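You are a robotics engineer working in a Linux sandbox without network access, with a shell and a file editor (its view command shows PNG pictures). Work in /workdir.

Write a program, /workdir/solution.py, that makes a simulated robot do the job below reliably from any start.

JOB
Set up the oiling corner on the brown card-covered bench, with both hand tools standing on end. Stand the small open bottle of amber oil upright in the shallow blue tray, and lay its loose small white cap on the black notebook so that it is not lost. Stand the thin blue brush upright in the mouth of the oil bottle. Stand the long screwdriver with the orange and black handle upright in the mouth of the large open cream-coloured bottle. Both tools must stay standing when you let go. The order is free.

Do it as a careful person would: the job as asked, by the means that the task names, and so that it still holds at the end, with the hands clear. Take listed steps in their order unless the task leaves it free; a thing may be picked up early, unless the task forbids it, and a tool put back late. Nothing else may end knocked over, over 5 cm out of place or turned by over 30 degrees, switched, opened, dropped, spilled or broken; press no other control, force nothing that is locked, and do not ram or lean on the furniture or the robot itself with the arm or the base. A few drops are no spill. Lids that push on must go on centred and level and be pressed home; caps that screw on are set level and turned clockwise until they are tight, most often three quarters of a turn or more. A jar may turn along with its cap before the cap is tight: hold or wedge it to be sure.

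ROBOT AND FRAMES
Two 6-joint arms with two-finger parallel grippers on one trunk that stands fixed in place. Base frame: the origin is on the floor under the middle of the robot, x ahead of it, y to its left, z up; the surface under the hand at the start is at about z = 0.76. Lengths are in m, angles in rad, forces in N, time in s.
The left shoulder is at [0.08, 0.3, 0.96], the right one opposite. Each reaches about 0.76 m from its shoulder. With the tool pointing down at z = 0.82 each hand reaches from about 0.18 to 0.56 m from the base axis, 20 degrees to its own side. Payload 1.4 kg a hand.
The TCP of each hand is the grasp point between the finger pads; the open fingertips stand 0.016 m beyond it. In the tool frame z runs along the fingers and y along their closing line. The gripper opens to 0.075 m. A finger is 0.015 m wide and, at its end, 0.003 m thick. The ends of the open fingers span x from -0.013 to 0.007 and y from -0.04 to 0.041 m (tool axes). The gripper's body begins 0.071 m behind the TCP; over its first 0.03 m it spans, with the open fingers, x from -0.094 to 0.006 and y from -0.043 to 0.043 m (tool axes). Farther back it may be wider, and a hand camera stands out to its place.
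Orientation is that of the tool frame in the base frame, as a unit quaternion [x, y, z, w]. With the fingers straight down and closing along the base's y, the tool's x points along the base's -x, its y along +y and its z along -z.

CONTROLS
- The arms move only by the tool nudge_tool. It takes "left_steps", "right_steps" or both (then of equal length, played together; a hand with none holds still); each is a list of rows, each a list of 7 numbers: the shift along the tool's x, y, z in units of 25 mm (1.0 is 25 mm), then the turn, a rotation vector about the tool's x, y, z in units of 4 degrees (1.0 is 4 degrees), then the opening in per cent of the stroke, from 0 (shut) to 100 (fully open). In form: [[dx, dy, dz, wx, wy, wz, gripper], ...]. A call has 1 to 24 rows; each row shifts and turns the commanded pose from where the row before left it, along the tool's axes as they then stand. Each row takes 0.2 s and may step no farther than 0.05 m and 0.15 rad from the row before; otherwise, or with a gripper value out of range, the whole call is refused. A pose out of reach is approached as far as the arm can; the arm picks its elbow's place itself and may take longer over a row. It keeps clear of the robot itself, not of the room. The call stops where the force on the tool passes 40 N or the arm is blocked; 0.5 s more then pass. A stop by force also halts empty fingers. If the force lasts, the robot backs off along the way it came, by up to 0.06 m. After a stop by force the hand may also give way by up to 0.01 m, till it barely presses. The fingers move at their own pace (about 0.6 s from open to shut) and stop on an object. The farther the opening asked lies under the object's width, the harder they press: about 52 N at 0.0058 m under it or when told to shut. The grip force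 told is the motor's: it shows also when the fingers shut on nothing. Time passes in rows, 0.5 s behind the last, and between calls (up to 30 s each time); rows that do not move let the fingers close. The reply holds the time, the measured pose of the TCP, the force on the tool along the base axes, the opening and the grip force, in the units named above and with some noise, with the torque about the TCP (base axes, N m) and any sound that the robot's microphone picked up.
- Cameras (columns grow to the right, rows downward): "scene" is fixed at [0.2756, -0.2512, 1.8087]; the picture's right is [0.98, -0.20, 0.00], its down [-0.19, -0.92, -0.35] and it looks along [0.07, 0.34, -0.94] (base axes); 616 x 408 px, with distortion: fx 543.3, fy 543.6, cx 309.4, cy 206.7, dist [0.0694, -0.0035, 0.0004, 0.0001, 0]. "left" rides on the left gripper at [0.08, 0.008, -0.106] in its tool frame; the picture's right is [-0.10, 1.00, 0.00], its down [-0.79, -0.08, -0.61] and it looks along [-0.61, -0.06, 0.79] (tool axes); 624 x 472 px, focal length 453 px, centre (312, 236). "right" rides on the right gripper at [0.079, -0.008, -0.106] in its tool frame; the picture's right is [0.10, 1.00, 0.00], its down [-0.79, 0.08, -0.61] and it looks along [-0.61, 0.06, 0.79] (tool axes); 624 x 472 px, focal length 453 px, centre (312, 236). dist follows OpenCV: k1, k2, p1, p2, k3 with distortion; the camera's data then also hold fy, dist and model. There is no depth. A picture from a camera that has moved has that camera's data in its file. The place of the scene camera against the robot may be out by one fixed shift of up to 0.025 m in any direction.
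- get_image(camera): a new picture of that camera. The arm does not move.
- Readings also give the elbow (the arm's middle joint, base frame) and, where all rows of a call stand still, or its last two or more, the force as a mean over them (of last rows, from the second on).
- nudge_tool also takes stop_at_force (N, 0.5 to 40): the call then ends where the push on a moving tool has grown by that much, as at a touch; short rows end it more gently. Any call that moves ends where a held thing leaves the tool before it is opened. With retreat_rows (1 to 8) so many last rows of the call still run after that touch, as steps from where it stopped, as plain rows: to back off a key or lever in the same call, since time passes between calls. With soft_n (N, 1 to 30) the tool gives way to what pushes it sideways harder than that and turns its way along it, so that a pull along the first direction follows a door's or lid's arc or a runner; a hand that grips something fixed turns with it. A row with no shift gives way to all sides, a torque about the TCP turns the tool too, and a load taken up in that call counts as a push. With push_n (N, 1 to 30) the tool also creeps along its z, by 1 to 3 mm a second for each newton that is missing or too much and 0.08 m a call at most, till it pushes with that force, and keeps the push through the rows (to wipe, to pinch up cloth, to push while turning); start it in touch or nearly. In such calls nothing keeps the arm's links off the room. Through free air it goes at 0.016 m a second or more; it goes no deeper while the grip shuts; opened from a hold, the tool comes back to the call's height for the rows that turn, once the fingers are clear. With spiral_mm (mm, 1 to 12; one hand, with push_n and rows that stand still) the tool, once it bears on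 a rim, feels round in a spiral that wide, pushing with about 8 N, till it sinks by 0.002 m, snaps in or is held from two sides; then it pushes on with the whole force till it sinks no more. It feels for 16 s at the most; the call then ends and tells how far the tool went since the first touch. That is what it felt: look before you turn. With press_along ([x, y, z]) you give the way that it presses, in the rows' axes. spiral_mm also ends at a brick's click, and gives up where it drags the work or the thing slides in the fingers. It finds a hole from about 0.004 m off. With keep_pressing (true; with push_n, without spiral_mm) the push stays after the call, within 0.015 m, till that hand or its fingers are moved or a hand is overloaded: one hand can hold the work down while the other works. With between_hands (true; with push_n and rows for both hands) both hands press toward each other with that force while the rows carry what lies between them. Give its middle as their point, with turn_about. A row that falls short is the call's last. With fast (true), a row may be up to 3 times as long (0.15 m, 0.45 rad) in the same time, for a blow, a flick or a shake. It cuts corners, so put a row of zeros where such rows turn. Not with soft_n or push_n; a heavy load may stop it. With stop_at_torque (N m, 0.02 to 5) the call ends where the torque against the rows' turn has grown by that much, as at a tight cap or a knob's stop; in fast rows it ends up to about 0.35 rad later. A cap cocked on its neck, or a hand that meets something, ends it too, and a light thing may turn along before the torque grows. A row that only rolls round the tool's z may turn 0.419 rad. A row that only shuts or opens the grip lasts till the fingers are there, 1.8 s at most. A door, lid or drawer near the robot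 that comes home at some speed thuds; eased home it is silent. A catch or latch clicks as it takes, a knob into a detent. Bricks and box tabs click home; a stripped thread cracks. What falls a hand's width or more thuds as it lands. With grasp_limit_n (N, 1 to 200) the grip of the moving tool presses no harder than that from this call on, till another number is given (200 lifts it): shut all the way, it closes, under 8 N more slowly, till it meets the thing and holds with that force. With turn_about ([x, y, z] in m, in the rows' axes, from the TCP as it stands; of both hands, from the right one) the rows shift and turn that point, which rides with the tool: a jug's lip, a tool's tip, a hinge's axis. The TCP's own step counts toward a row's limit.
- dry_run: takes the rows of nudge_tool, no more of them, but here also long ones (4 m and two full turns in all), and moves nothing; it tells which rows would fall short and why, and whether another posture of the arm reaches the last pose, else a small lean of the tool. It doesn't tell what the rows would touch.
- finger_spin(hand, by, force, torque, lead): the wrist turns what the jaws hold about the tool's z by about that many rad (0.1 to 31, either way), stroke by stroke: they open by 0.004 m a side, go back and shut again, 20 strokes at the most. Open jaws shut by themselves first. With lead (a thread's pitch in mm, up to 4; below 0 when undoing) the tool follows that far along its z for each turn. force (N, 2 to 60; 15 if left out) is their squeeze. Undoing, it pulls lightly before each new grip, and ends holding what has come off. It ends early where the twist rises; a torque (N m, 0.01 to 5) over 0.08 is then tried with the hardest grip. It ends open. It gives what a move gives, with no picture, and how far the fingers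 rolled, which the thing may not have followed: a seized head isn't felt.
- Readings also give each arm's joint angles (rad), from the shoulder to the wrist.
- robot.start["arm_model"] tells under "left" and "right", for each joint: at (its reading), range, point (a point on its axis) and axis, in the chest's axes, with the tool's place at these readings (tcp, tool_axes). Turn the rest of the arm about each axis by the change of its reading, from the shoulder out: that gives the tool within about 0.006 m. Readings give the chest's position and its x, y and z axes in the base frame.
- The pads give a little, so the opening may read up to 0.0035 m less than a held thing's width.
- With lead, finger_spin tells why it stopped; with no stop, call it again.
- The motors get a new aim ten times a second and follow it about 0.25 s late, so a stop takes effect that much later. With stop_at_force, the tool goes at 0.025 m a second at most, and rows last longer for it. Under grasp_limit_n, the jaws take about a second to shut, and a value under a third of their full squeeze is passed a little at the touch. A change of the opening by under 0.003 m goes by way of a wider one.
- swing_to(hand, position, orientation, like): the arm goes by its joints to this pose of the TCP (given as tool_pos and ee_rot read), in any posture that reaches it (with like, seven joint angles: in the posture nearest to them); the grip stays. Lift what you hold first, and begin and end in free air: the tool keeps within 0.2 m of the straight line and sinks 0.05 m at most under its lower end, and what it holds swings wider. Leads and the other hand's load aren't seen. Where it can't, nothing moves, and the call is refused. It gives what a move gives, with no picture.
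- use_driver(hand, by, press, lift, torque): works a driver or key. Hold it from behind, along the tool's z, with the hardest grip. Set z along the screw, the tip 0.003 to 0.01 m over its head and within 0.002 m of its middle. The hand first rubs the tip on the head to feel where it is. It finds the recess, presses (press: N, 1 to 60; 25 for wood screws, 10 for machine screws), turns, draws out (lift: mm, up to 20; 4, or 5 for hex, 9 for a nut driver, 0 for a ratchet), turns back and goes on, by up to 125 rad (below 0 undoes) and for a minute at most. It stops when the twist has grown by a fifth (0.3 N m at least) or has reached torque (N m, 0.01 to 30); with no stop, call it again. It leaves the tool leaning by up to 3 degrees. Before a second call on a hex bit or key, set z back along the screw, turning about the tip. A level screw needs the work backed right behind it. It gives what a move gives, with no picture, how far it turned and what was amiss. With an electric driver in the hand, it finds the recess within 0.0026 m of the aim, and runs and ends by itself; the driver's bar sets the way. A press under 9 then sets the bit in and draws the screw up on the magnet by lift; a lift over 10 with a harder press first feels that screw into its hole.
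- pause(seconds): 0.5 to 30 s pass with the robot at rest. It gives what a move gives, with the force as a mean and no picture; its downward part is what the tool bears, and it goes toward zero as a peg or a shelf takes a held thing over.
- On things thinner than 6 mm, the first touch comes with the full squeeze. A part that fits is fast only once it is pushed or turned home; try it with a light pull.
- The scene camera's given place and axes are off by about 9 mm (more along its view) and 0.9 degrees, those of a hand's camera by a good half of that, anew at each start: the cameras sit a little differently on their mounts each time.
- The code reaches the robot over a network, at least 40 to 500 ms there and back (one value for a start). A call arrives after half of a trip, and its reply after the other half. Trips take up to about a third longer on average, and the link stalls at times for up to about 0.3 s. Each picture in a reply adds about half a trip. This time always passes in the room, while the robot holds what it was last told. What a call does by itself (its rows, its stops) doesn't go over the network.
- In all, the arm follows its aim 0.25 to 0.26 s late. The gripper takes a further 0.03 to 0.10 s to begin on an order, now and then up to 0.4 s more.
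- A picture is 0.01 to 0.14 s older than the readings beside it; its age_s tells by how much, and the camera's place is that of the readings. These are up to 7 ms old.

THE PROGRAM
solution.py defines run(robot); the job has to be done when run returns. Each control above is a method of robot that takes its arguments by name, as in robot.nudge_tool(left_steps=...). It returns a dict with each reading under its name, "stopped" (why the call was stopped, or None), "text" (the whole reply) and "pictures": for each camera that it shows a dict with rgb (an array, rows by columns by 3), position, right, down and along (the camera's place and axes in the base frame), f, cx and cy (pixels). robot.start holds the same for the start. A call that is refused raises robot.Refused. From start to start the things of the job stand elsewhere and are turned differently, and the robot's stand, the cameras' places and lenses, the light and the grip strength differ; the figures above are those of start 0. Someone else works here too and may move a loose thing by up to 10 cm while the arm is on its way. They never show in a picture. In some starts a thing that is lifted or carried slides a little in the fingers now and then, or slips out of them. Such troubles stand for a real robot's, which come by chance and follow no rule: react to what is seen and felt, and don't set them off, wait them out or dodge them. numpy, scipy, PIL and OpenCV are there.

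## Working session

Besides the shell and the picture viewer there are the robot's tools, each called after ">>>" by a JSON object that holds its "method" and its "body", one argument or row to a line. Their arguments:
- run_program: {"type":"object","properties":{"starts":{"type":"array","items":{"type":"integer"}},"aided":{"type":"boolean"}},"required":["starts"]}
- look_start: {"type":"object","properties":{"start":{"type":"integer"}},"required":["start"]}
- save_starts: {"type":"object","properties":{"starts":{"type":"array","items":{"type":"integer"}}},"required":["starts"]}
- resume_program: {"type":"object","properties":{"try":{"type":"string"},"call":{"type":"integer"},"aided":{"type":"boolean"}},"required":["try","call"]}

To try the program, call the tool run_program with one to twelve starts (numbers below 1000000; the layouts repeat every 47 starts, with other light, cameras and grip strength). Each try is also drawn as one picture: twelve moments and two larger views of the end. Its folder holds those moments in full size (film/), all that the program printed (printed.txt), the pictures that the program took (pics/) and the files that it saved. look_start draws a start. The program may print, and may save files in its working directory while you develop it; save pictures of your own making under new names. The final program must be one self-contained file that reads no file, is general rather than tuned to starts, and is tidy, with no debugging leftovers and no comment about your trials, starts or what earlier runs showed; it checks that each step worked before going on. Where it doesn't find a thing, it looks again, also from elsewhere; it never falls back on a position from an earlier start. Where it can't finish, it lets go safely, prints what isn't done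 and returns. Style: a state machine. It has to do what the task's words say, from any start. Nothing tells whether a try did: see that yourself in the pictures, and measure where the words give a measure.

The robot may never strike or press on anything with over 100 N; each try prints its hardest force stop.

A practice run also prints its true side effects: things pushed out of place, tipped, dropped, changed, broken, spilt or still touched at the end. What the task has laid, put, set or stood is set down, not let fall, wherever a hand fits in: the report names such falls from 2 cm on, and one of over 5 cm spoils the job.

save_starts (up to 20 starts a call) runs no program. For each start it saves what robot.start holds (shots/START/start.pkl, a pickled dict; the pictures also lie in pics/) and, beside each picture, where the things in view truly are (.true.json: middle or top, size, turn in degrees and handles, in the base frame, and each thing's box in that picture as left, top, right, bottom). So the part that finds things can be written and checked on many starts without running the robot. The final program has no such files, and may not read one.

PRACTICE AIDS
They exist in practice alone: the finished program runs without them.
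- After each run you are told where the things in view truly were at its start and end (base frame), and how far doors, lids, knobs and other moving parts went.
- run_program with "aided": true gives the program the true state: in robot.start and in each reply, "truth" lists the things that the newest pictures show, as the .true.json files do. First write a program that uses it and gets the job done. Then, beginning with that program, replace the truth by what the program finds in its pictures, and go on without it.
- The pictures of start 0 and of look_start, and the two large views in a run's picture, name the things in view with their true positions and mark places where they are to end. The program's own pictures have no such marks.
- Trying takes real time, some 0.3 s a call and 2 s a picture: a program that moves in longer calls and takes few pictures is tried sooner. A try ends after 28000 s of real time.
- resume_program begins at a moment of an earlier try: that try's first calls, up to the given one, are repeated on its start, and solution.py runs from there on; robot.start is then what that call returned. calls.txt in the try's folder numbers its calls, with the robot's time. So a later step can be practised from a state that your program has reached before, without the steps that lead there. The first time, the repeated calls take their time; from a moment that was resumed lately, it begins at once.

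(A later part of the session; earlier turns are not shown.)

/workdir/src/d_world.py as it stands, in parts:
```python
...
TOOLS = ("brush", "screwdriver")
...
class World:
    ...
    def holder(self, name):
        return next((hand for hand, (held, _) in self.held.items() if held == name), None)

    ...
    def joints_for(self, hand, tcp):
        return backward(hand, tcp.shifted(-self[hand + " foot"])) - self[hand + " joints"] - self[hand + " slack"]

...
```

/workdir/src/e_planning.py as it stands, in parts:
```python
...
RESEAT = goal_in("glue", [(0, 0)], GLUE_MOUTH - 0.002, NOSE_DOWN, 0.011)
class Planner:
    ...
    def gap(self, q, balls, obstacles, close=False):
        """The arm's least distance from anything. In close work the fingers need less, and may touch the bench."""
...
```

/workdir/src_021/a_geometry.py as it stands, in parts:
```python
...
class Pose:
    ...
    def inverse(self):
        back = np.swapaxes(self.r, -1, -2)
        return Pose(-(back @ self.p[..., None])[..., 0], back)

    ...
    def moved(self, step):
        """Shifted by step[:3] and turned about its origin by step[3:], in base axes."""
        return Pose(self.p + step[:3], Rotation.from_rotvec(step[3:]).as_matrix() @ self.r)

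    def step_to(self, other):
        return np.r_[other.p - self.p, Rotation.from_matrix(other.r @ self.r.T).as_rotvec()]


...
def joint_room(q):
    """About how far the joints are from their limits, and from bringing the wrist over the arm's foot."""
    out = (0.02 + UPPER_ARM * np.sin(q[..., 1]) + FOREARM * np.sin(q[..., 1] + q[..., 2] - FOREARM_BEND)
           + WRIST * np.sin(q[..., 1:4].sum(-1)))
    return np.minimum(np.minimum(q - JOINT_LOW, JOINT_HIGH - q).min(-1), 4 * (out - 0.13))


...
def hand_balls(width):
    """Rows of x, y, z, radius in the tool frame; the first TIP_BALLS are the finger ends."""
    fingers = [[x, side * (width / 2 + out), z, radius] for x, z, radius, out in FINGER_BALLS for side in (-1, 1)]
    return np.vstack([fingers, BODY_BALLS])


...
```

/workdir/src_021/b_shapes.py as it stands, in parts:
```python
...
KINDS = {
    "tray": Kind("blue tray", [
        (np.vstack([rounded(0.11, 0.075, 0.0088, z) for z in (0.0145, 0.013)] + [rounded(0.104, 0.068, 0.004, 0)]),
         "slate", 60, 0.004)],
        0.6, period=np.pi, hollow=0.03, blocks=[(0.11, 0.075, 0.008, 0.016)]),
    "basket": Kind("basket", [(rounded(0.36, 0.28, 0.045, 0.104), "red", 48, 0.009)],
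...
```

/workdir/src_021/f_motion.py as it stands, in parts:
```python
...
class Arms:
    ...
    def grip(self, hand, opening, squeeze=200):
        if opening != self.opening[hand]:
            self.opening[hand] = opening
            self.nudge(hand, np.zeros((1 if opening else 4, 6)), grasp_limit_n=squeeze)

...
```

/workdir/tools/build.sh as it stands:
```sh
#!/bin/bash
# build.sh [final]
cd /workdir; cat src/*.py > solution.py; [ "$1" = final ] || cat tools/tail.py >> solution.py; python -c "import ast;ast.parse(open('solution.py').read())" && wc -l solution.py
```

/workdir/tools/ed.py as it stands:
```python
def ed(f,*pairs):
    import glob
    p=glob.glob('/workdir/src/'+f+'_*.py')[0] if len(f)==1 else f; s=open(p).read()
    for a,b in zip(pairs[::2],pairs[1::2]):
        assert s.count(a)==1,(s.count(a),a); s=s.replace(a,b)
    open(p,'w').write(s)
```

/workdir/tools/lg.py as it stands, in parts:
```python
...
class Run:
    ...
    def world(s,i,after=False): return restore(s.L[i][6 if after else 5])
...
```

```bash
cd /workdir; cat src/c_vision.py src/f_motion.py tools/tail.py
```

```text
# ------------------------------------------------------------------ vision

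def ramp(value, low, high):
    """0 at low, 1 at high."""
    return np.clip((value - low) / (high - low), 0, 1)


def sample(image, pixels):
    """The image's values at pixels of any shape."""
    flat = np.clip(pixels, -9, 9999).astype(np.float32).reshape(-1, 2)
    rows = np.concatenate([flat, np.zeros((-len(flat) % 512 or 512, 2), np.float32)]).reshape(-1, 512, 2)
    values = cv2.remap(image, rows, None, cv2.INTER_LINEAR, borderMode=cv2.BORDER_REPLICATE)
    return values.reshape((-1,) + image.shape[2:])[:len(flat)].reshape(pixels.shape[:-1] + image.shape[2:])


def camera_of(picture):
    u, _, v = np.linalg.svd(np.stack([picture["right"], picture["down"], picture["along"]], 1))
    return Pose(picture["position"], u @ v)


class View:
    """One picture, freed of distortion, with maps of how far each pixel has each tone."""

    def __init__(self, picture, camera):
        self.camera, self.focal = camera, picture["f"]
        self.lens = np.array([[picture["f"], 0, picture["cx"] - 0.5],
                              [0, picture.get("fy", picture["f"]), picture["cy"] - 0.5], [0, 0, 1]])
        image = np.asarray(picture["rgb"], np.float32)
        inside = np.ones(image.shape[:2], np.float32)
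        if "dist" in picture:
            image, inside = (cv2.undistort(i, self.lens, np.array(picture["dist"], float)) for i in (image, inside))
        self.open = cv2.erode((inside > 0.99).astype(np.float32), np.ones((5, 5)), borderValue=0)
        self.image = cv2.GaussianBlur(image, (0, 0), 0.7)
        self.log = np.log(self.image + 10)
        light = self.log.mean(2)
        self.tones = {"brighter": light / 0.3, "darker": -light / 0.3, "hole": -light / 0.3}
        self.blockers, self.least_shown = None, 0.45

    def project(self, points):
        local = self.camera.to_local(points) @ self.lens.T
        return local[..., :2] / np.maximum(local[..., 2:], 1e-3)

    def pixel_size(self, point):
        return max(self.camera.to_local(point[None])[0, 2], 0.03) / self.focal

    def cover(self, points):
        """Leave out what lies behind a convex body."""
        ahead = points[self.camera.to_local(points)[:, 2] > 0.01]
        if len(ahead) > 2:
            cv2.fillConvexPoly(self.open, cv2.convexHull(self.project(ahead).round().astype(np.int32)), 0)

    def judge_tones(self, earlier):
        """Make the tone maps, judged against the bench card's colour, and return that colour."""
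        x, y = np.meshgrid(np.arange(0.2, 0.7, 0.005), np.arange(-0.35, 0.3, 0.005))
        pixels = self.project(np.c_[x.ravel(), y.ravel(), np.full(x.size, BENCH)])
        colours = sample(self.log, pixels)[sample(self.open, pixels) > 0.5]
        warm = colours[(np.abs(np.diff(colours) + 0.23) < 0.2).all(1) & (colours[:, 1] > np.log(55))]
        card = np.log([180.0, 153.0, 128.0]) if earlier is None else earlier
        if len(warm) > 150:
            colour = np.median(warm, 0)
            card = colour if earlier is None else (colour + card + (colour - card).mean()) / 2
        red, green, blue = np.moveaxis(self.log - card.astype(np.float32), -1, 0)
        light, a, b = (red + green + blue) / 3, green - red, blue - green
        self.tones.update(
            slate=ramp(a + b, 0.2, 0.5) * ramp(light, -0.9, -0.6) * ramp(a + b, 1.5, 1.2),
            blue=ramp(a + b, 0.3, 0.8) * ramp(light, -1.6, -1.2),
            black=ramp(light, -0.2, -0.5) * ramp(a, -0.15, 0),
            white=np.maximum(ramp(a + b, 0.12, 0.24) * ramp(light, -0.25, 0), ramp(light, 0.2, 0.4))
            * ramp(a + b, 0.55, 0.43),
            grey=ramp(a + b, 0.02, 0.17) * ramp(a + b, 0.5, 0.35),
            cream=ramp(a, 0.03, 0.09) * ramp(light, -0.5, -0.25) * ramp(b, 0.14, 0.07),
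            amber=ramp(b, -0.06, -0.2) * ramp(a, -0.2, -0.1) * ramp(light, 0.25, 0.05),
            orange=ramp(a, -0.06, -0.18) * ramp(b, -0.03, -0.1) * ramp(a, -0.8, -0.6),
            red=ramp(a, -0.4, -0.8))
        self.tones["handle"] = np.minimum(self.tones["orange"] + ramp(light, -0.4, -0.8) * ramp(a + b, 0.0, 0.14), 1)
        return card

    def contrast(self, tone, inner, outer):
        """About 1 where an outline of this tone passes between the inner and the outer pixel."""
        if tone.startswith("all "):
            return sample(self.tones[tone[4:]], (inner + outer) / 2)
        if tone == "other":
            return norm(sample(self.log, inner) - sample(self.log, outer)) / 0.4
        if tone == "line":
            sides = [sample(self.tones["brighter"], p + (p - other) / 4) for p, other in ((inner, outer), (outer, inner))]
            return 1.5 * (sample(self.tones["brighter"], (inner + outer) / 2) - 0.7 * np.maximum(*sides)
                          - 0.3 * np.minimum(*sides))
        return sample(self.tones[tone], inner) - sample(self.tones[tone], outer)

    def contours(self, kind, pose, share=1.0):
        """For each outline: tone, grain, unhidden points along it in the thing's frame, their normals in the picture."""
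        for points, tone, count, grain in kind.outlines:
            placed = pose.to_world(points)
            pixels, depth = self.project(placed), np.maximum(self.camera.to_local(placed)[:, 2], 1e-3)
            first = cv2.convexHull(pixels.astype(np.float32), returnPoints=False)[:, 0]
            second = np.roll(first, -1)
            sides = pixels[second] - pixels[first]
            ends = np.r_[0, np.cumsum(norm(sides) + 1e-9)]
            places = (np.arange(int(count * share)) + 0.5) / int(count * share) * ends[-1]
            k = np.searchsorted(ends, places) - 1
            first, second, t = first[k], second[k], (places - ends[k]) / np.diff(ends)[k]
            t = (t * depth[first] / (t * depth[first] + (1 - t) * depth[second]))[:, None]
            edge = points[first] * (1 - t) + points[second] * t
            keep = edge[:, 2] > kind.front
            if self.blockers:
                keep &= ~self.blockers.hide(self.camera.p, pose.to_world(edge))
            yield tone, max(grain, 1.4 * self.pixel_size(pose.p)), edge[keep], unit(sides[k, ::-1] * [1, -1])[keep]

    def scores(self, kind, pose, shifts, share=1.0):
        """How well a thing matches at each shift of a pose (about 0 to 1), and how much of it is in sight."""
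        moves = (shifts @ self.camera.r @ self.lens.T).astype(np.float32)[:, None]
        total = seen = 0
        for tone, grain, edge, normals in self.contours(kind, pose, share):
            local, across = self.camera.to_local(pose.to_world(edge)), np.c_[normals, np.zeros(len(edge))] * grain
            inner, outer = (((local + side * across) @ self.lens.T).astype(np.float32) + moves for side in (-1, 1))
            inner, outer = (p[..., :2] / np.maximum(p[..., 2:], 1e-3) for p in (inner, outer))
            shown = sample(self.open, outer) * sample(self.open, inner)
            if tone in ("hole", "line"):
                shown = shown * ramp(unit(self.camera.p - pose.to_world(edge))[:, 2], 0.2, 0.55)
            total = total + (np.clip(self.contrast(tone, inner, outer), -0.5, 1) * shown).sum(1)
            seen = seen + shown.sum(1)
        whole = share * sum(outline[2] for outline in kind.outlines)
        return total / np.maximum(seen, self.least_shown * whole), seen / whole

    def shown(self, kind, pose):
        return self.scores(kind, pose, np.zeros((1, 3)))[1][0]

    def evidence(self, kind, pose):
        """The score of a pose if what is out of sight counts half."""
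        score, shown = self.scores(kind, pose, np.zeros((1, 3)))
        return (score * shown + (1 - shown) / 2)[0]

    def search(self, kind, pose, reach, swing, axes=np.eye(3), allowed=None):
        """The best match within reach along the first two axes and within swing about the third: score, pose."""
        size = self.pixel_size(pose.p)
        step = max(kind.grain, 1.4 * size)
        a, b = np.meshgrid(*(np.arange(-(r // step), r // step + 1) * step for r in np.broadcast_to(reach, 2)))
        shifts = np.c_[a.ravel(), b.ravel()] @ axes[:, :2].T
        if allowed is not None:
            shifts = shifts[allowed(pose.p + shifts)]
        points, tone = kind.outlines[0][:2]
        if len(shifts) > 4000 and tone not in ("darker", "hole"):
            window = np.ones((2 * min(int((kind.hollow + step) / size), 100) + 1,) * 2)
            near = cv2.dilate(self.tones[tone.replace("all ", "")] * self.open, window)
            near = sample(near, self.project(pose.to_world(points.mean(0)[None] * UP) + shifts))
            shifts = shifts[near > 0.4]
        turn = 2 * step / kind.radius
        turns = min(swing, kind.period / 2 + turn / 2 * (kind.period > 0)) // turn
        rough = []
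        for angle in np.arange(-turns, turns + 1) * turn if len(shifts) else []:
            turned = pose.moved(np.r_[0, 0, 0, axes[:, 2] * angle])
            scores = self.scores(kind, turned, shifts, 0.4 if len(shifts) > 300 else 1.0)[0]
            rough += [(scores[k], turned.shifted(shifts[k])) for k in np.argsort(-scores)[:3]]
        close = np.array([[i, j, 0] for i in range(-2, 3) for j in range(-2, 3)]) @ axes.T * step / 2
        best = (0.0, pose)
        for _, match in sorted(rough, key=lambda item: -item[0])[:8]:
            scores = self.scores(kind, match, close)[0]
            best = max(best, (float(scores.max()), match.shifted(close[scores.argmax()])), key=lambda item: item[0])
        return best

    def edges(self, kind, pose, reach):
        """Points of the outlines, their normals, and the pixels where they are seen, within reach grains."""
        found = []
        for tone, grain, edge, normals in self.contours(kind, pose):
            if tone.startswith("all ") or not len(edge):
                continue
            wide = grain / self.pixel_size(pose.p)
            far = max(reach * wide, 2.0)
            steps, normal = np.arange(-far - 0.5, far + 0.75, 0.5), normals[:, None]
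            pixels = self.project(pose.to_world(edge))[:, None] + steps[:, None] * normal
            wide = wide if tone == "line" else min(wide, 3.0)
            fits = self.contrast(tone, pixels - wide * normal, pixels + wide * normal)
            sharp = fits if tone == "line" else norm(sample(self.image, pixels + 0.75 * normal)
                                                     - sample(self.image, pixels - 0.75 * normal))
            sharp = cv2.GaussianBlur(sharp.astype(np.float32), (0, 1), wide * 0.6 if tone == "line" else 0.5)
            peak = (sharp[:, 1:-1] >= sharp[:, :-2]) & (sharp[:, 1:-1] > sharp[:, 2:]) & (fits[:, 1:-1] > 0.2)
            strength = peak * (sharp * np.minimum(fits, 0.7) * np.exp(-0.5 * (steps / far) ** 2))[:, 1:-1]
            i, k = np.arange(len(edge)), strength.argmax(1) + 1
            before, at, after = sharp[i, k - 1], sharp[i, k], sharp[i, k + 1]
            fine = 0.25 * (before - after) / np.minimum(before - 2 * at + after, -1e-9)
            keep = (strength.max(1) > 0) & (sample(self.open, pixels[i, k]) > 0.99)
            found.append((edge[keep], normals[keep], (pixels[i, k] + fine[:, None] * normals)[keep]))
        return [np.concatenate(part) for part in zip(*found)] if found else [np.zeros((0, n)) for n in (3, 2, 2)]


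# ------------------------------------------------------------------ motion

LAG = np.radians([0.15, 0.45, 0.35, 0.25, 0.3, 0.2])


class Trouble(Exception):
    """A step did not work."""


class Arms:
    """Moves the arms along joint paths, allowing for their friction, and checks that they get there."""

    def __init__(self, robot, world):
        self.robot, self.world, self.readings = robot, world, robot.start
        self.aim = dict(world.q)
        self.heading = {hand: np.zeros(6) for hand in SIDE}
        self.opening = {hand: STROKE for hand in SIDE}

    def nudge(self, hand, steps, **options):
        rows = np.c_[steps, np.full(len(steps), 100 * self.opening[hand] / STROKE)]
        try:
            reply = self.robot.nudge_tool(**{hand + "_steps": rows.tolist()}, **options)
        except self.robot.Refused as refusal:
            raise Trouble(f"a move was refused: {refusal}") from None
        self.readings = reply
        self.world.follow(reply)
        if reply["stopped"]:
            self.aim[hand], self.heading[hand] = self.world.q[hand], np.zeros(6)
            raise Trouble(f"the {hand} arm stopped: {reply['stopped']}")

    def relax(self, hand):
        """Command the arm to where it is, so that it presses on nothing and its aim is known again."""
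        try:
            reply = self.robot.swing_to(hand=hand, position=list(self.readings[hand + "_tool_pos"]),
                                        orientation=list(self.readings[hand + "_ee_rot"]),
                                        like=list(self.readings[hand + "_joint angles"]))
        except self.robot.Refused:
            return
        self.aim[hand], self.heading[hand] = self.world.q[hand], np.zeros(6)
        self.world.follow(reply)

    def grip(self, hand, opening, squeeze=200):
        if opening != self.opening[hand]:
            self.opening[hand] = opening
            self.nudge(hand, np.zeros((1 if opening else 4, 6)), grasp_limit_n=squeeze)

    def travel(self, hand, path, pace=None):
        """Follow a path of joint readings, at so many metres a row."""
        pace = pace or (0.018 if hand in self.world.held else 0.035)
        path = np.vstack([self.world.q[hand], path])
        tcp, joint_steps = forward(hand, path)[0], np.abs(np.diff(path, axis=0))
        turns = Rotation.from_matrix((tcp[:-1].inverse() @ tcp[1:]).r).magnitude()
        rows = np.max([norm(np.diff(tcp.p, axis=0)), 0.3 * turns, 0.3 * joint_steps.max(1)], 0) / pace
        rows = np.r_[0, np.cumsum(rows + 1e-9)]
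        speed = np.r_[0.4, np.ones(int(rows[-1])), 0.4] if rows[-1] > 1 else np.ones(1)
        points = np.array([np.interp(rows[-1] * np.cumsum(speed) / speed.sum(), rows, joint) for joint in path.T]).T
        offset, before = self.aim[hand] - path[0] - LAG * self.heading[hand], path[0]
        far_and_empty = rows[-1] * pace > 0.12 and hand not in self.world.held
        for part in np.array_split(points, -(-len(points) // 24)):
            aims = [self.aim[hand]]
            for point in part:
                offset = offset * (0.6 if far_and_empty else 1)
                self.heading[hand] = np.where(np.abs(point - before) > 0.0007, np.sign(point - before), self.heading[hand])
                aims.append(point + offset + LAG * self.heading[hand])
                before = point
            tcp, self.aim[hand] = forward(hand, np.array(aims))[0], aims[-1]
            steps = tcp[:-1].inverse() @ tcp[1:]
            self.nudge(hand, np.c_[steps.p / 0.025, Rotation.from_matrix(steps.r).as_rotvec() / np.radians(4)])
            miss = forward(hand, self.world.q[hand])[0].step_to(forward(hand, before)[0])
            astray = norm(miss[:3]) > 0.025 or norm(miss[3:]) > 0.12
            if astray or far_and_empty and (norm(miss[:3]) > 0.012 or norm(miss[3:]) > 0.04):
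                self.relax(hand)
                offset = 0 * offset
            if astray:
                raise Trouble(f"the {hand} arm did not get where it was sent")

    def glide(self, hand, tcp, pace=0.012):
        """Move the TCP straight to a pose."""
        now = self.world.tcp(hand)
        step = now.step_to(tcp)
        path = np.array([self.world.joints_for(hand, now.moved(step * share)) for share in np.linspace(0.1, 1, 10)])
        if joint_room(path).min() < min(joint_room(self.world.q[hand]), 0) - 0.03:
            raise Trouble(f"the {hand} hand can't go there")
        self.travel(hand, path, pace)

    def miss(self, hand, tcp):
        step = self.world.tcp(hand).step_to(tcp)
        return max(norm(step[:3]), 0.1 * norm(step[3:]))

    def strain(self, hand):
        """How far the commanded TCP lies from the measured one."""
        return norm(forward(hand, self.aim[hand])[0].p - forward(hand, self.world.q[hand])[0].p)

    def settle(self, hand, tcp, tolerance, tries=6):
        """Glide to a pose and correct what is left, but without pushing against something in the way."""
        for k in range(tries):
            if self.miss(hand, tcp) < tolerance or k and self.strain(hand) > 0.022:
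                break
            self.glide(hand, tcp)
        return self.miss(hand, tcp)


# ---- development only
import pickle,time as _time,traceback
_out=open('dev.txt','w'); _print=print
def print(*a,**k):
    _print(*a,file=_out,flush=True)
    if not(a[0].startswith(' ') or a[0].split()[0].isupper()): _print(*a)
_LOG=[]; _T0=_time.process_time(); _truth={}
def _snap(W):
    d={k:copy.deepcopy(v) for k,v in W.__dict__.items() if k not in('state','held','mounts','kinds','last_view','mishaps')}
    d['state']={k:((v.p,v.r) if isinstance(v,Pose) else v) for k,v in W.state.items()}; d['mounts']={k:(v.p,v.r) for k,v in W.mounts.items()}
    d['held']={h:(n,g.p,g.r) for h,(n,g) in W.held.items()}; d['kinds']={n:(k is KINDS[n]) for n,k in W.kinds.items()}; return d
class _Robot:
    def __init__(s,r): s.r=r; s.start=r.start; s.Refused=r.Refused; s.n=0; s.t=0
    def nudge_tool(s,**k):
        s.n+=1; a=s.r.nudge_tool(**k); s.t=a['time']; s.last=a; _LOG.append(('reply',s.n,k,{x:y for x,y in a.items() if x not in('pictures','truth')}))
        if a['stopped'] or 'sound' in a['text'].lower() or 'short' in a['text'].lower(): print('      TEXT',[l for l in a['text'].split('\n') if not l.startswith(('left_','right_','chest','time'))])
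        return a
    def swing_to(s,**k):
        s.n+=1; print('      RELAX',k['hand']); return s.r.swing_to(**k)
    def get_image(s,**k):
        s.n+=1; a=s.r.get_image(**k); s.truth=a.get('truth'); s.pic=a['pictures'][k['camera']]; return a
def _look(self,camera,missing=()):
    before=_snap(self.world); seen=_look0(self,camera,missing); W=self.world; r=self.robot
    p={k:v for k,v in r.pic.items() if k!='rgb'}; p['jpg']=None
    i=sum(e[0]=='look' for e in _LOG); c=W.last_view.camera
    _LOG.append(('look',r.n,camera,list(missing),p,before,_snap(W),r.truth,seen.measured,(c.p,c.r)))
    print('   L%d c%d %s'%(i,r.n,camera[0]),' '.join('%s%s%.2f/%.1f'%(n[:3],'!' if m else '+' if n in seen.measured else '~' if n in seen.there else '-',sc,sh) for n,(sc,sh,m) in W.report.items() if m or sh>.2 and n in JOB_THINGS)); return seen
_look0=Job.look; Job.look=_look
def _wrap(n):
    f=getattr(Job,n)
    def g(self):
        m=self.move; print('%s %s c%d t%.0f cpu%.0f'%(n.upper(),self.name,self.robot.n,self.robot.t,_time.process_time()-_T0),('%s %s m%.2f w%d tilt%d'%(m.hand,m.name,m.merit,m.hold.width*1e3,np.degrees(np.arccos(-Planner(self.world,m.hand).grip_pose(m).r[2,2])))) if n=='reach' else ('width %.4f'%self.world.width[m.hand] if n in('carry','align','let_go') else ''),('lean %.1f'%np.degrees(self.lean('screwdriver'))) if n=='choose' and self.world.free('screwdriver') else '')
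        _LOG.append(('state',self.robot.n,n,self.name,_snap(self.world))); return f(self)
    g.__name__=n; setattr(Job,n,g)
for _n in 'survey choose find plan reach grasp carry align lower let_go recover'.split(): _wrap(_n)
def _settle(self,hand,tcp,tol,tries=6):
    self.tr=[self.miss(hand,tcp)]; m=_settle0(self,hand,tcp,tol,tries); print('      settle %.1f:'%(tol*1e3),' '.join('%.1f'%(x*1e3) for x in self.tr),'strain %.1f'%(self.strain(hand)*1e3),'err',(self.world.tcp(hand).step_to(tcp)[:3]*-1e3).round(1)); return m
def _glide(self,hand,tcp,pace=0.012):
    _glide0(self,hand,tcp,pace); self.tr=getattr(self,'tr',[])+[self.miss(hand,tcp)]
def _travel(self,hand,path,pace=None):
    q0,a0,h0=self.world.q[hand],self.aim[hand],self.heading[hand]
    try: _travel0(self,hand,path,pace)
    finally: _LOG.append(('move',self.robot.n,hand,q0,a0,h0,path[-1],self.aim[hand],self.heading[hand],self.world.q[hand],self.robot.last[hand+'_ft_force'],self.world.width[hand]))
_settle0,_glide0,_travel0=Arms.settle,Arms.glide,Arms.travel; Arms.settle,Arms.glide,Arms.travel=_settle,_glide,_travel
def run(robot):
    r=_Robot(robot)
    try: Job(r).run(); _print('end t%.0f calls %d cpu %.0f'%(r.t,r.n,_time.process_time()-_T0))
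    except Exception: traceback.print_exc(file=__import__('sys').stdout)
    finally: pickle.dump(_LOG,open('log.pkl','wb'))
```

```bash
cd /workdir; export OMP_NUM_THREADS=1 OPENBLAS_NUM_THREADS=1; cat tools/t_oil.py; cat tools/lg.py; cat tools/t_truth.py; ls runs | tail -30; cd tools; python t_oil.py 023 2>&1 | head -70
```

```text
# error of (held oil - tray) against the truth after each look, and the offset at release
exec(open('/workdir/tools/lg.py').read())
I=lambda v:str((v*1e3).round().astype(int).tolist()).replace(' ','')
for d in sorted(x.split('/')[-1] for a in sys.argv[1:] for x in glob.glob('/workdir/runs/'+a+('' if 'start' in a else '*')) if glob.glob(x+'/log.pkl')):
    R=Run(d); line=d[:3]+' '+d[9:].rjust(2); T={}
    for i,e in enumerate(R.L[:70]):
        now=R.truth(i); T.update(now)
        if e[5]['held']:
            W=R.world(i,True); h,(n,g)=next(iter(W.held.items()))
            if n!='oil' or n not in now: continue
            err=(W[n].to_world(np.array([[0,0,.049]]))[0]-W['tray'].p-[0,0,.008])-(np.array(T[n]['centre'])-T['tray']['centre'])
            line+=' %s%s%s'%('own' if e[2]==h else e[2][0],'+' if n in e[8] else '-',I(err))
    for s in R.S:
        if s[2]=='let_go' and s[4]['held'] and list(s[4]['held'].values())[0][0]=='oil':
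            W=restore(s[4]); line+=' | est'+I(W['oil'].p-W['tray'].p)+' w%.0f'%(W.width[next(iter(W.held))]*1e3)
    for i in range(len(R.L)): T.update(R.truth(i))
    print(line,'end',I((np.array(T['oil']['centre'])-T['tray']['centre'])[:2]),flush=True)
exec(open('/workdir/tools/dev.py').read())
class Run:
    def __init__(s,d):
        s.d='/workdir/runs/'+d if glob.glob('/workdir/runs/'+d) else sorted(glob.glob('/workdir/runs/'+d+'*'))[-1]; s.log=pickle.load(open(s.d+'/log.pkl','rb')); s.L=[e for e in s.log if e[0]=='look']; s.M=[e for e in s.log if e[0]=='move']; s.S=[e for e in s.log if e[0]=='state']
        s.pics=sorted(f for f in glob.glob(s.d+'/pics/*.png') if not f.split('/')[-1].startswith('000'))
    def pic(s,i): return dict(s.L[i][4],rgb=cv2.imread(s.pics[i])[...,::-1])
    def world(s,i,after=False): return restore(s.L[i][6 if after else 5])
    def truth(s,i): return {NAMES[t['name']]:t for t in s.L[i][7] or [] if t['name'] in NAMES and 'size' in t and not(t['name']=='lid' and t['centre'][2]>.94)}
    def redo(s,i):
        W=s.world(i); seen=W.observe(s.L[i][2],s.pic(i),s.L[i][3]).measured; return W,seen
    def view(s,i):
        W=s.world(i,True); v=View(s.pic(i),Pose(*s.L[i][9])); v.judge_tones(W.cards.get(s.L[i][2])); return W,v
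    def show(s,i,z=1): W,v=s.view(i); return label(overlay(v,{n:W[n] for n in W.kinds},z),'L%d'%i)
    def crop(s,i,n,size=260,span=None,lines=True): W,v=s.view(i); return label(crop(v,{n:W[n] for n in W.kinds},n,size,span,lines=lines),'L%d'%i)
def restore(d):
    W=World.__new__(World); W.__dict__.update(copy.deepcopy(d)); W.__dict__.setdefault("mishaps",[]); W.__dict__.setdefault("margins",dict(left=0,right=0)); W.__dict__.setdefault("taken_from",[np.array([.52,-.12,BENCH])]); W.state={k:Pose(*v) if isinstance(v,tuple) else v for k,v in d['state'].items()}; W.mounts={k:Pose(*v) for k,v in d['mounts'].items()}
    W.held={h:(n,Pose(p,r)) for h,(n,p,r) in d['held'].items()}; W.kinds={n:KINDS[n] if k else BRUSH_END_ONLY for n,k in d['kinds'].items()}; return W
def rep(W,seen): return ' '.join('%s%s%.2f/%.1f'%(n[:3],'!' if m else '+' if n in seen else '-',sc,sh) for n,(sc,sh,m) in W.report.items() if sh>.2)
def save(ims,name,cols=5): cv2.imwrite(f'/workdir/viz/{name}.png',grid(ims,cols))
exec(open('/workdir/tools/lg.py').read())
# unplanned displacements, final state
for d in sorted(x.split('/')[-1] for a in sys.argv[1:] for x in glob.glob("/workdir/runs/"+a+("" if "start" in a else "*")) if glob.glob(x+"/log.pkl")):
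    R=Run(d); last={}; print(d); was=set(); T={}
    for i in range(len(R.L)):
        for s in R.S:
            if (R.L[i-1][1] if i else 0)<=s[1]<R.L[i][1]: was|={v[0] for v in s[4]['held'].values()}
        now={v[0] for v in R.L[i][5]['held'].values()}; was|=now
        for n,t in R.truth(i).items():
            v=np.r_[t['centre'],t['yaw']]; T[n]=t
            if n in was:
                last[n]=v
                if n not in now: was.discard(n)
            elif n in last and (norm(v[:3]-last[n][:3])>.0015 or n in('glue','tray','notebook') and abs(v[3]-last[n][3])>1.5):
                st=[s for s in R.S if s[1]<R.L[i][1]][-1]
                print('  L%d c%d %s/%s'%(i,R.L[i][1],st[2],st[3]),n,v,'d',((v-last[n])*[1e3,1e3,1e3,1]).round(0)); last[n]=v
            last.setdefault(n,v)
    c=lambda n:np.array(T[n]['centre'])
    print('  END oil-tray',((c('oil')-c('tray'))*1e3)[:2],'cap-nb',((c('cap')-c('notebook'))*1e3),'brush',((c('brush')-c('oil'))*1e3),T['brush']['tilt'],'scr',((c('screwdriver')-c('glue'))*1e3),T['screwdriver']['tilt'])
018_start16
018_start18
018_start2
018_start4
018_start5
018_start6
018_start7
018_start8
019_start7
020_start7
021_start13
021_start16
021_start2
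021_start5
021_start6
021_start8
022_start15
022_start19
022_start20
022_start21
022_start22
022_start24
022_start25
022_start26
022_start27
022_start28
023_start27
023_start28
023_start29
023_start30
023 27 own+[4,-3,4] own+[2,0,1] s-[2,0,1] l+[2,2,2] | est[6,0,11] w21 end [2,1]
023 28 own-[0,0,0] own-[-1,0,1] s-[-1,0,1] l+[-2,-1,2] | est[2,1,6] w21 end [4,2]
023 29 own+[4,-3,0] own+[12,3,0] s-[12,3,0] l+[0,5,3] | est[4,2,6] w21 end [2,0]
023 30 own+[4,-1,-4] own+[5,7,-6] s-[5,7,-6] l+[4,6,-5] | est[-1,1,4] w21 end [-7,-8]
```

```bash
cd /workdir/tools; export OMP_NUM_THREADS=1 OPENBLAS_NUM_THREADS=1; cp -r ../src ../src_023; cat > /tmp/e1.py <<'EOF'
from ed import ed
ed('d','''# Too little of these shows between the fingers; while held they are taken to stay as they were gripped.
NOT_TRACKED = ("cap", "glue")
''','',
'''    def between_fingers(self, hand, pose):''','''    def trackable(self, camera, name):
        """Whether enough shows of a thing that may be held; if not, it is taken to stay as it was gripped."""
        return self.holder(name) is None or name in TOOLS or name == "oil" and self.holder(name) != camera

    def between_fingers(self, hand, pose):''',
'''            elif name in self.kinds and not (self.holder(name) and name in NOT_TRACKED):''','''            elif name in self.kinds and self.trackable(camera, name):''')
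ed('g','''        needed = 2 if move.goal.on_end else int(move.goal.support == "tray")''','''        needed = 2 if move.goal.support in ("tray", "oil", "glue") else 0''')
ed('e','''        if move.goal is RESEAT:
            poses = (start.moved(share * start.step_to(end)) for share in np.linspace(0, 1, 10))
            way = np.array([self.world.joints_for(self.hand, pose @ grip.inverse()) for pose in poses])
            return way if min(joint_room(way).min(), self.gap(way, balls[:-len(KINDS[move.name].balls)], obstacles, True).min()) > 0 else None
''','''        if move.goal is RESEAT:
            poses = (start.moved(share * start.step_to(end)) for share in np.linspace(0, 1, 10))
            way = np.array([self.world.joints_for(self.hand, pose @ grip.inverse()) for pose in poses])
            gaps = self.gap(way, hand_balls(move.hold.width), obstacles, True)
            return way if min(joint_room(way).min(), gaps.min()) > 0 else None
''')
EOF
python /tmp/e1.py 2>&1 || (cp /tmp/e1.py . && python e1.py; rm -f e1.py); cd ..; tools/build.sh; grep -n "trackable" src/*.py
```

```text
Traceback (most recent call last):
  File "/tmp/e1.py", line 1, in <module>
    from ed import ed
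ModuleNotFoundError: No module named 'ed'
1703 solution.py
src/d_world.py:158:    def trackable(self, camera, name):
src/d_world.py:393:            elif name in self.kinds and self.trackable(camera, name):
```

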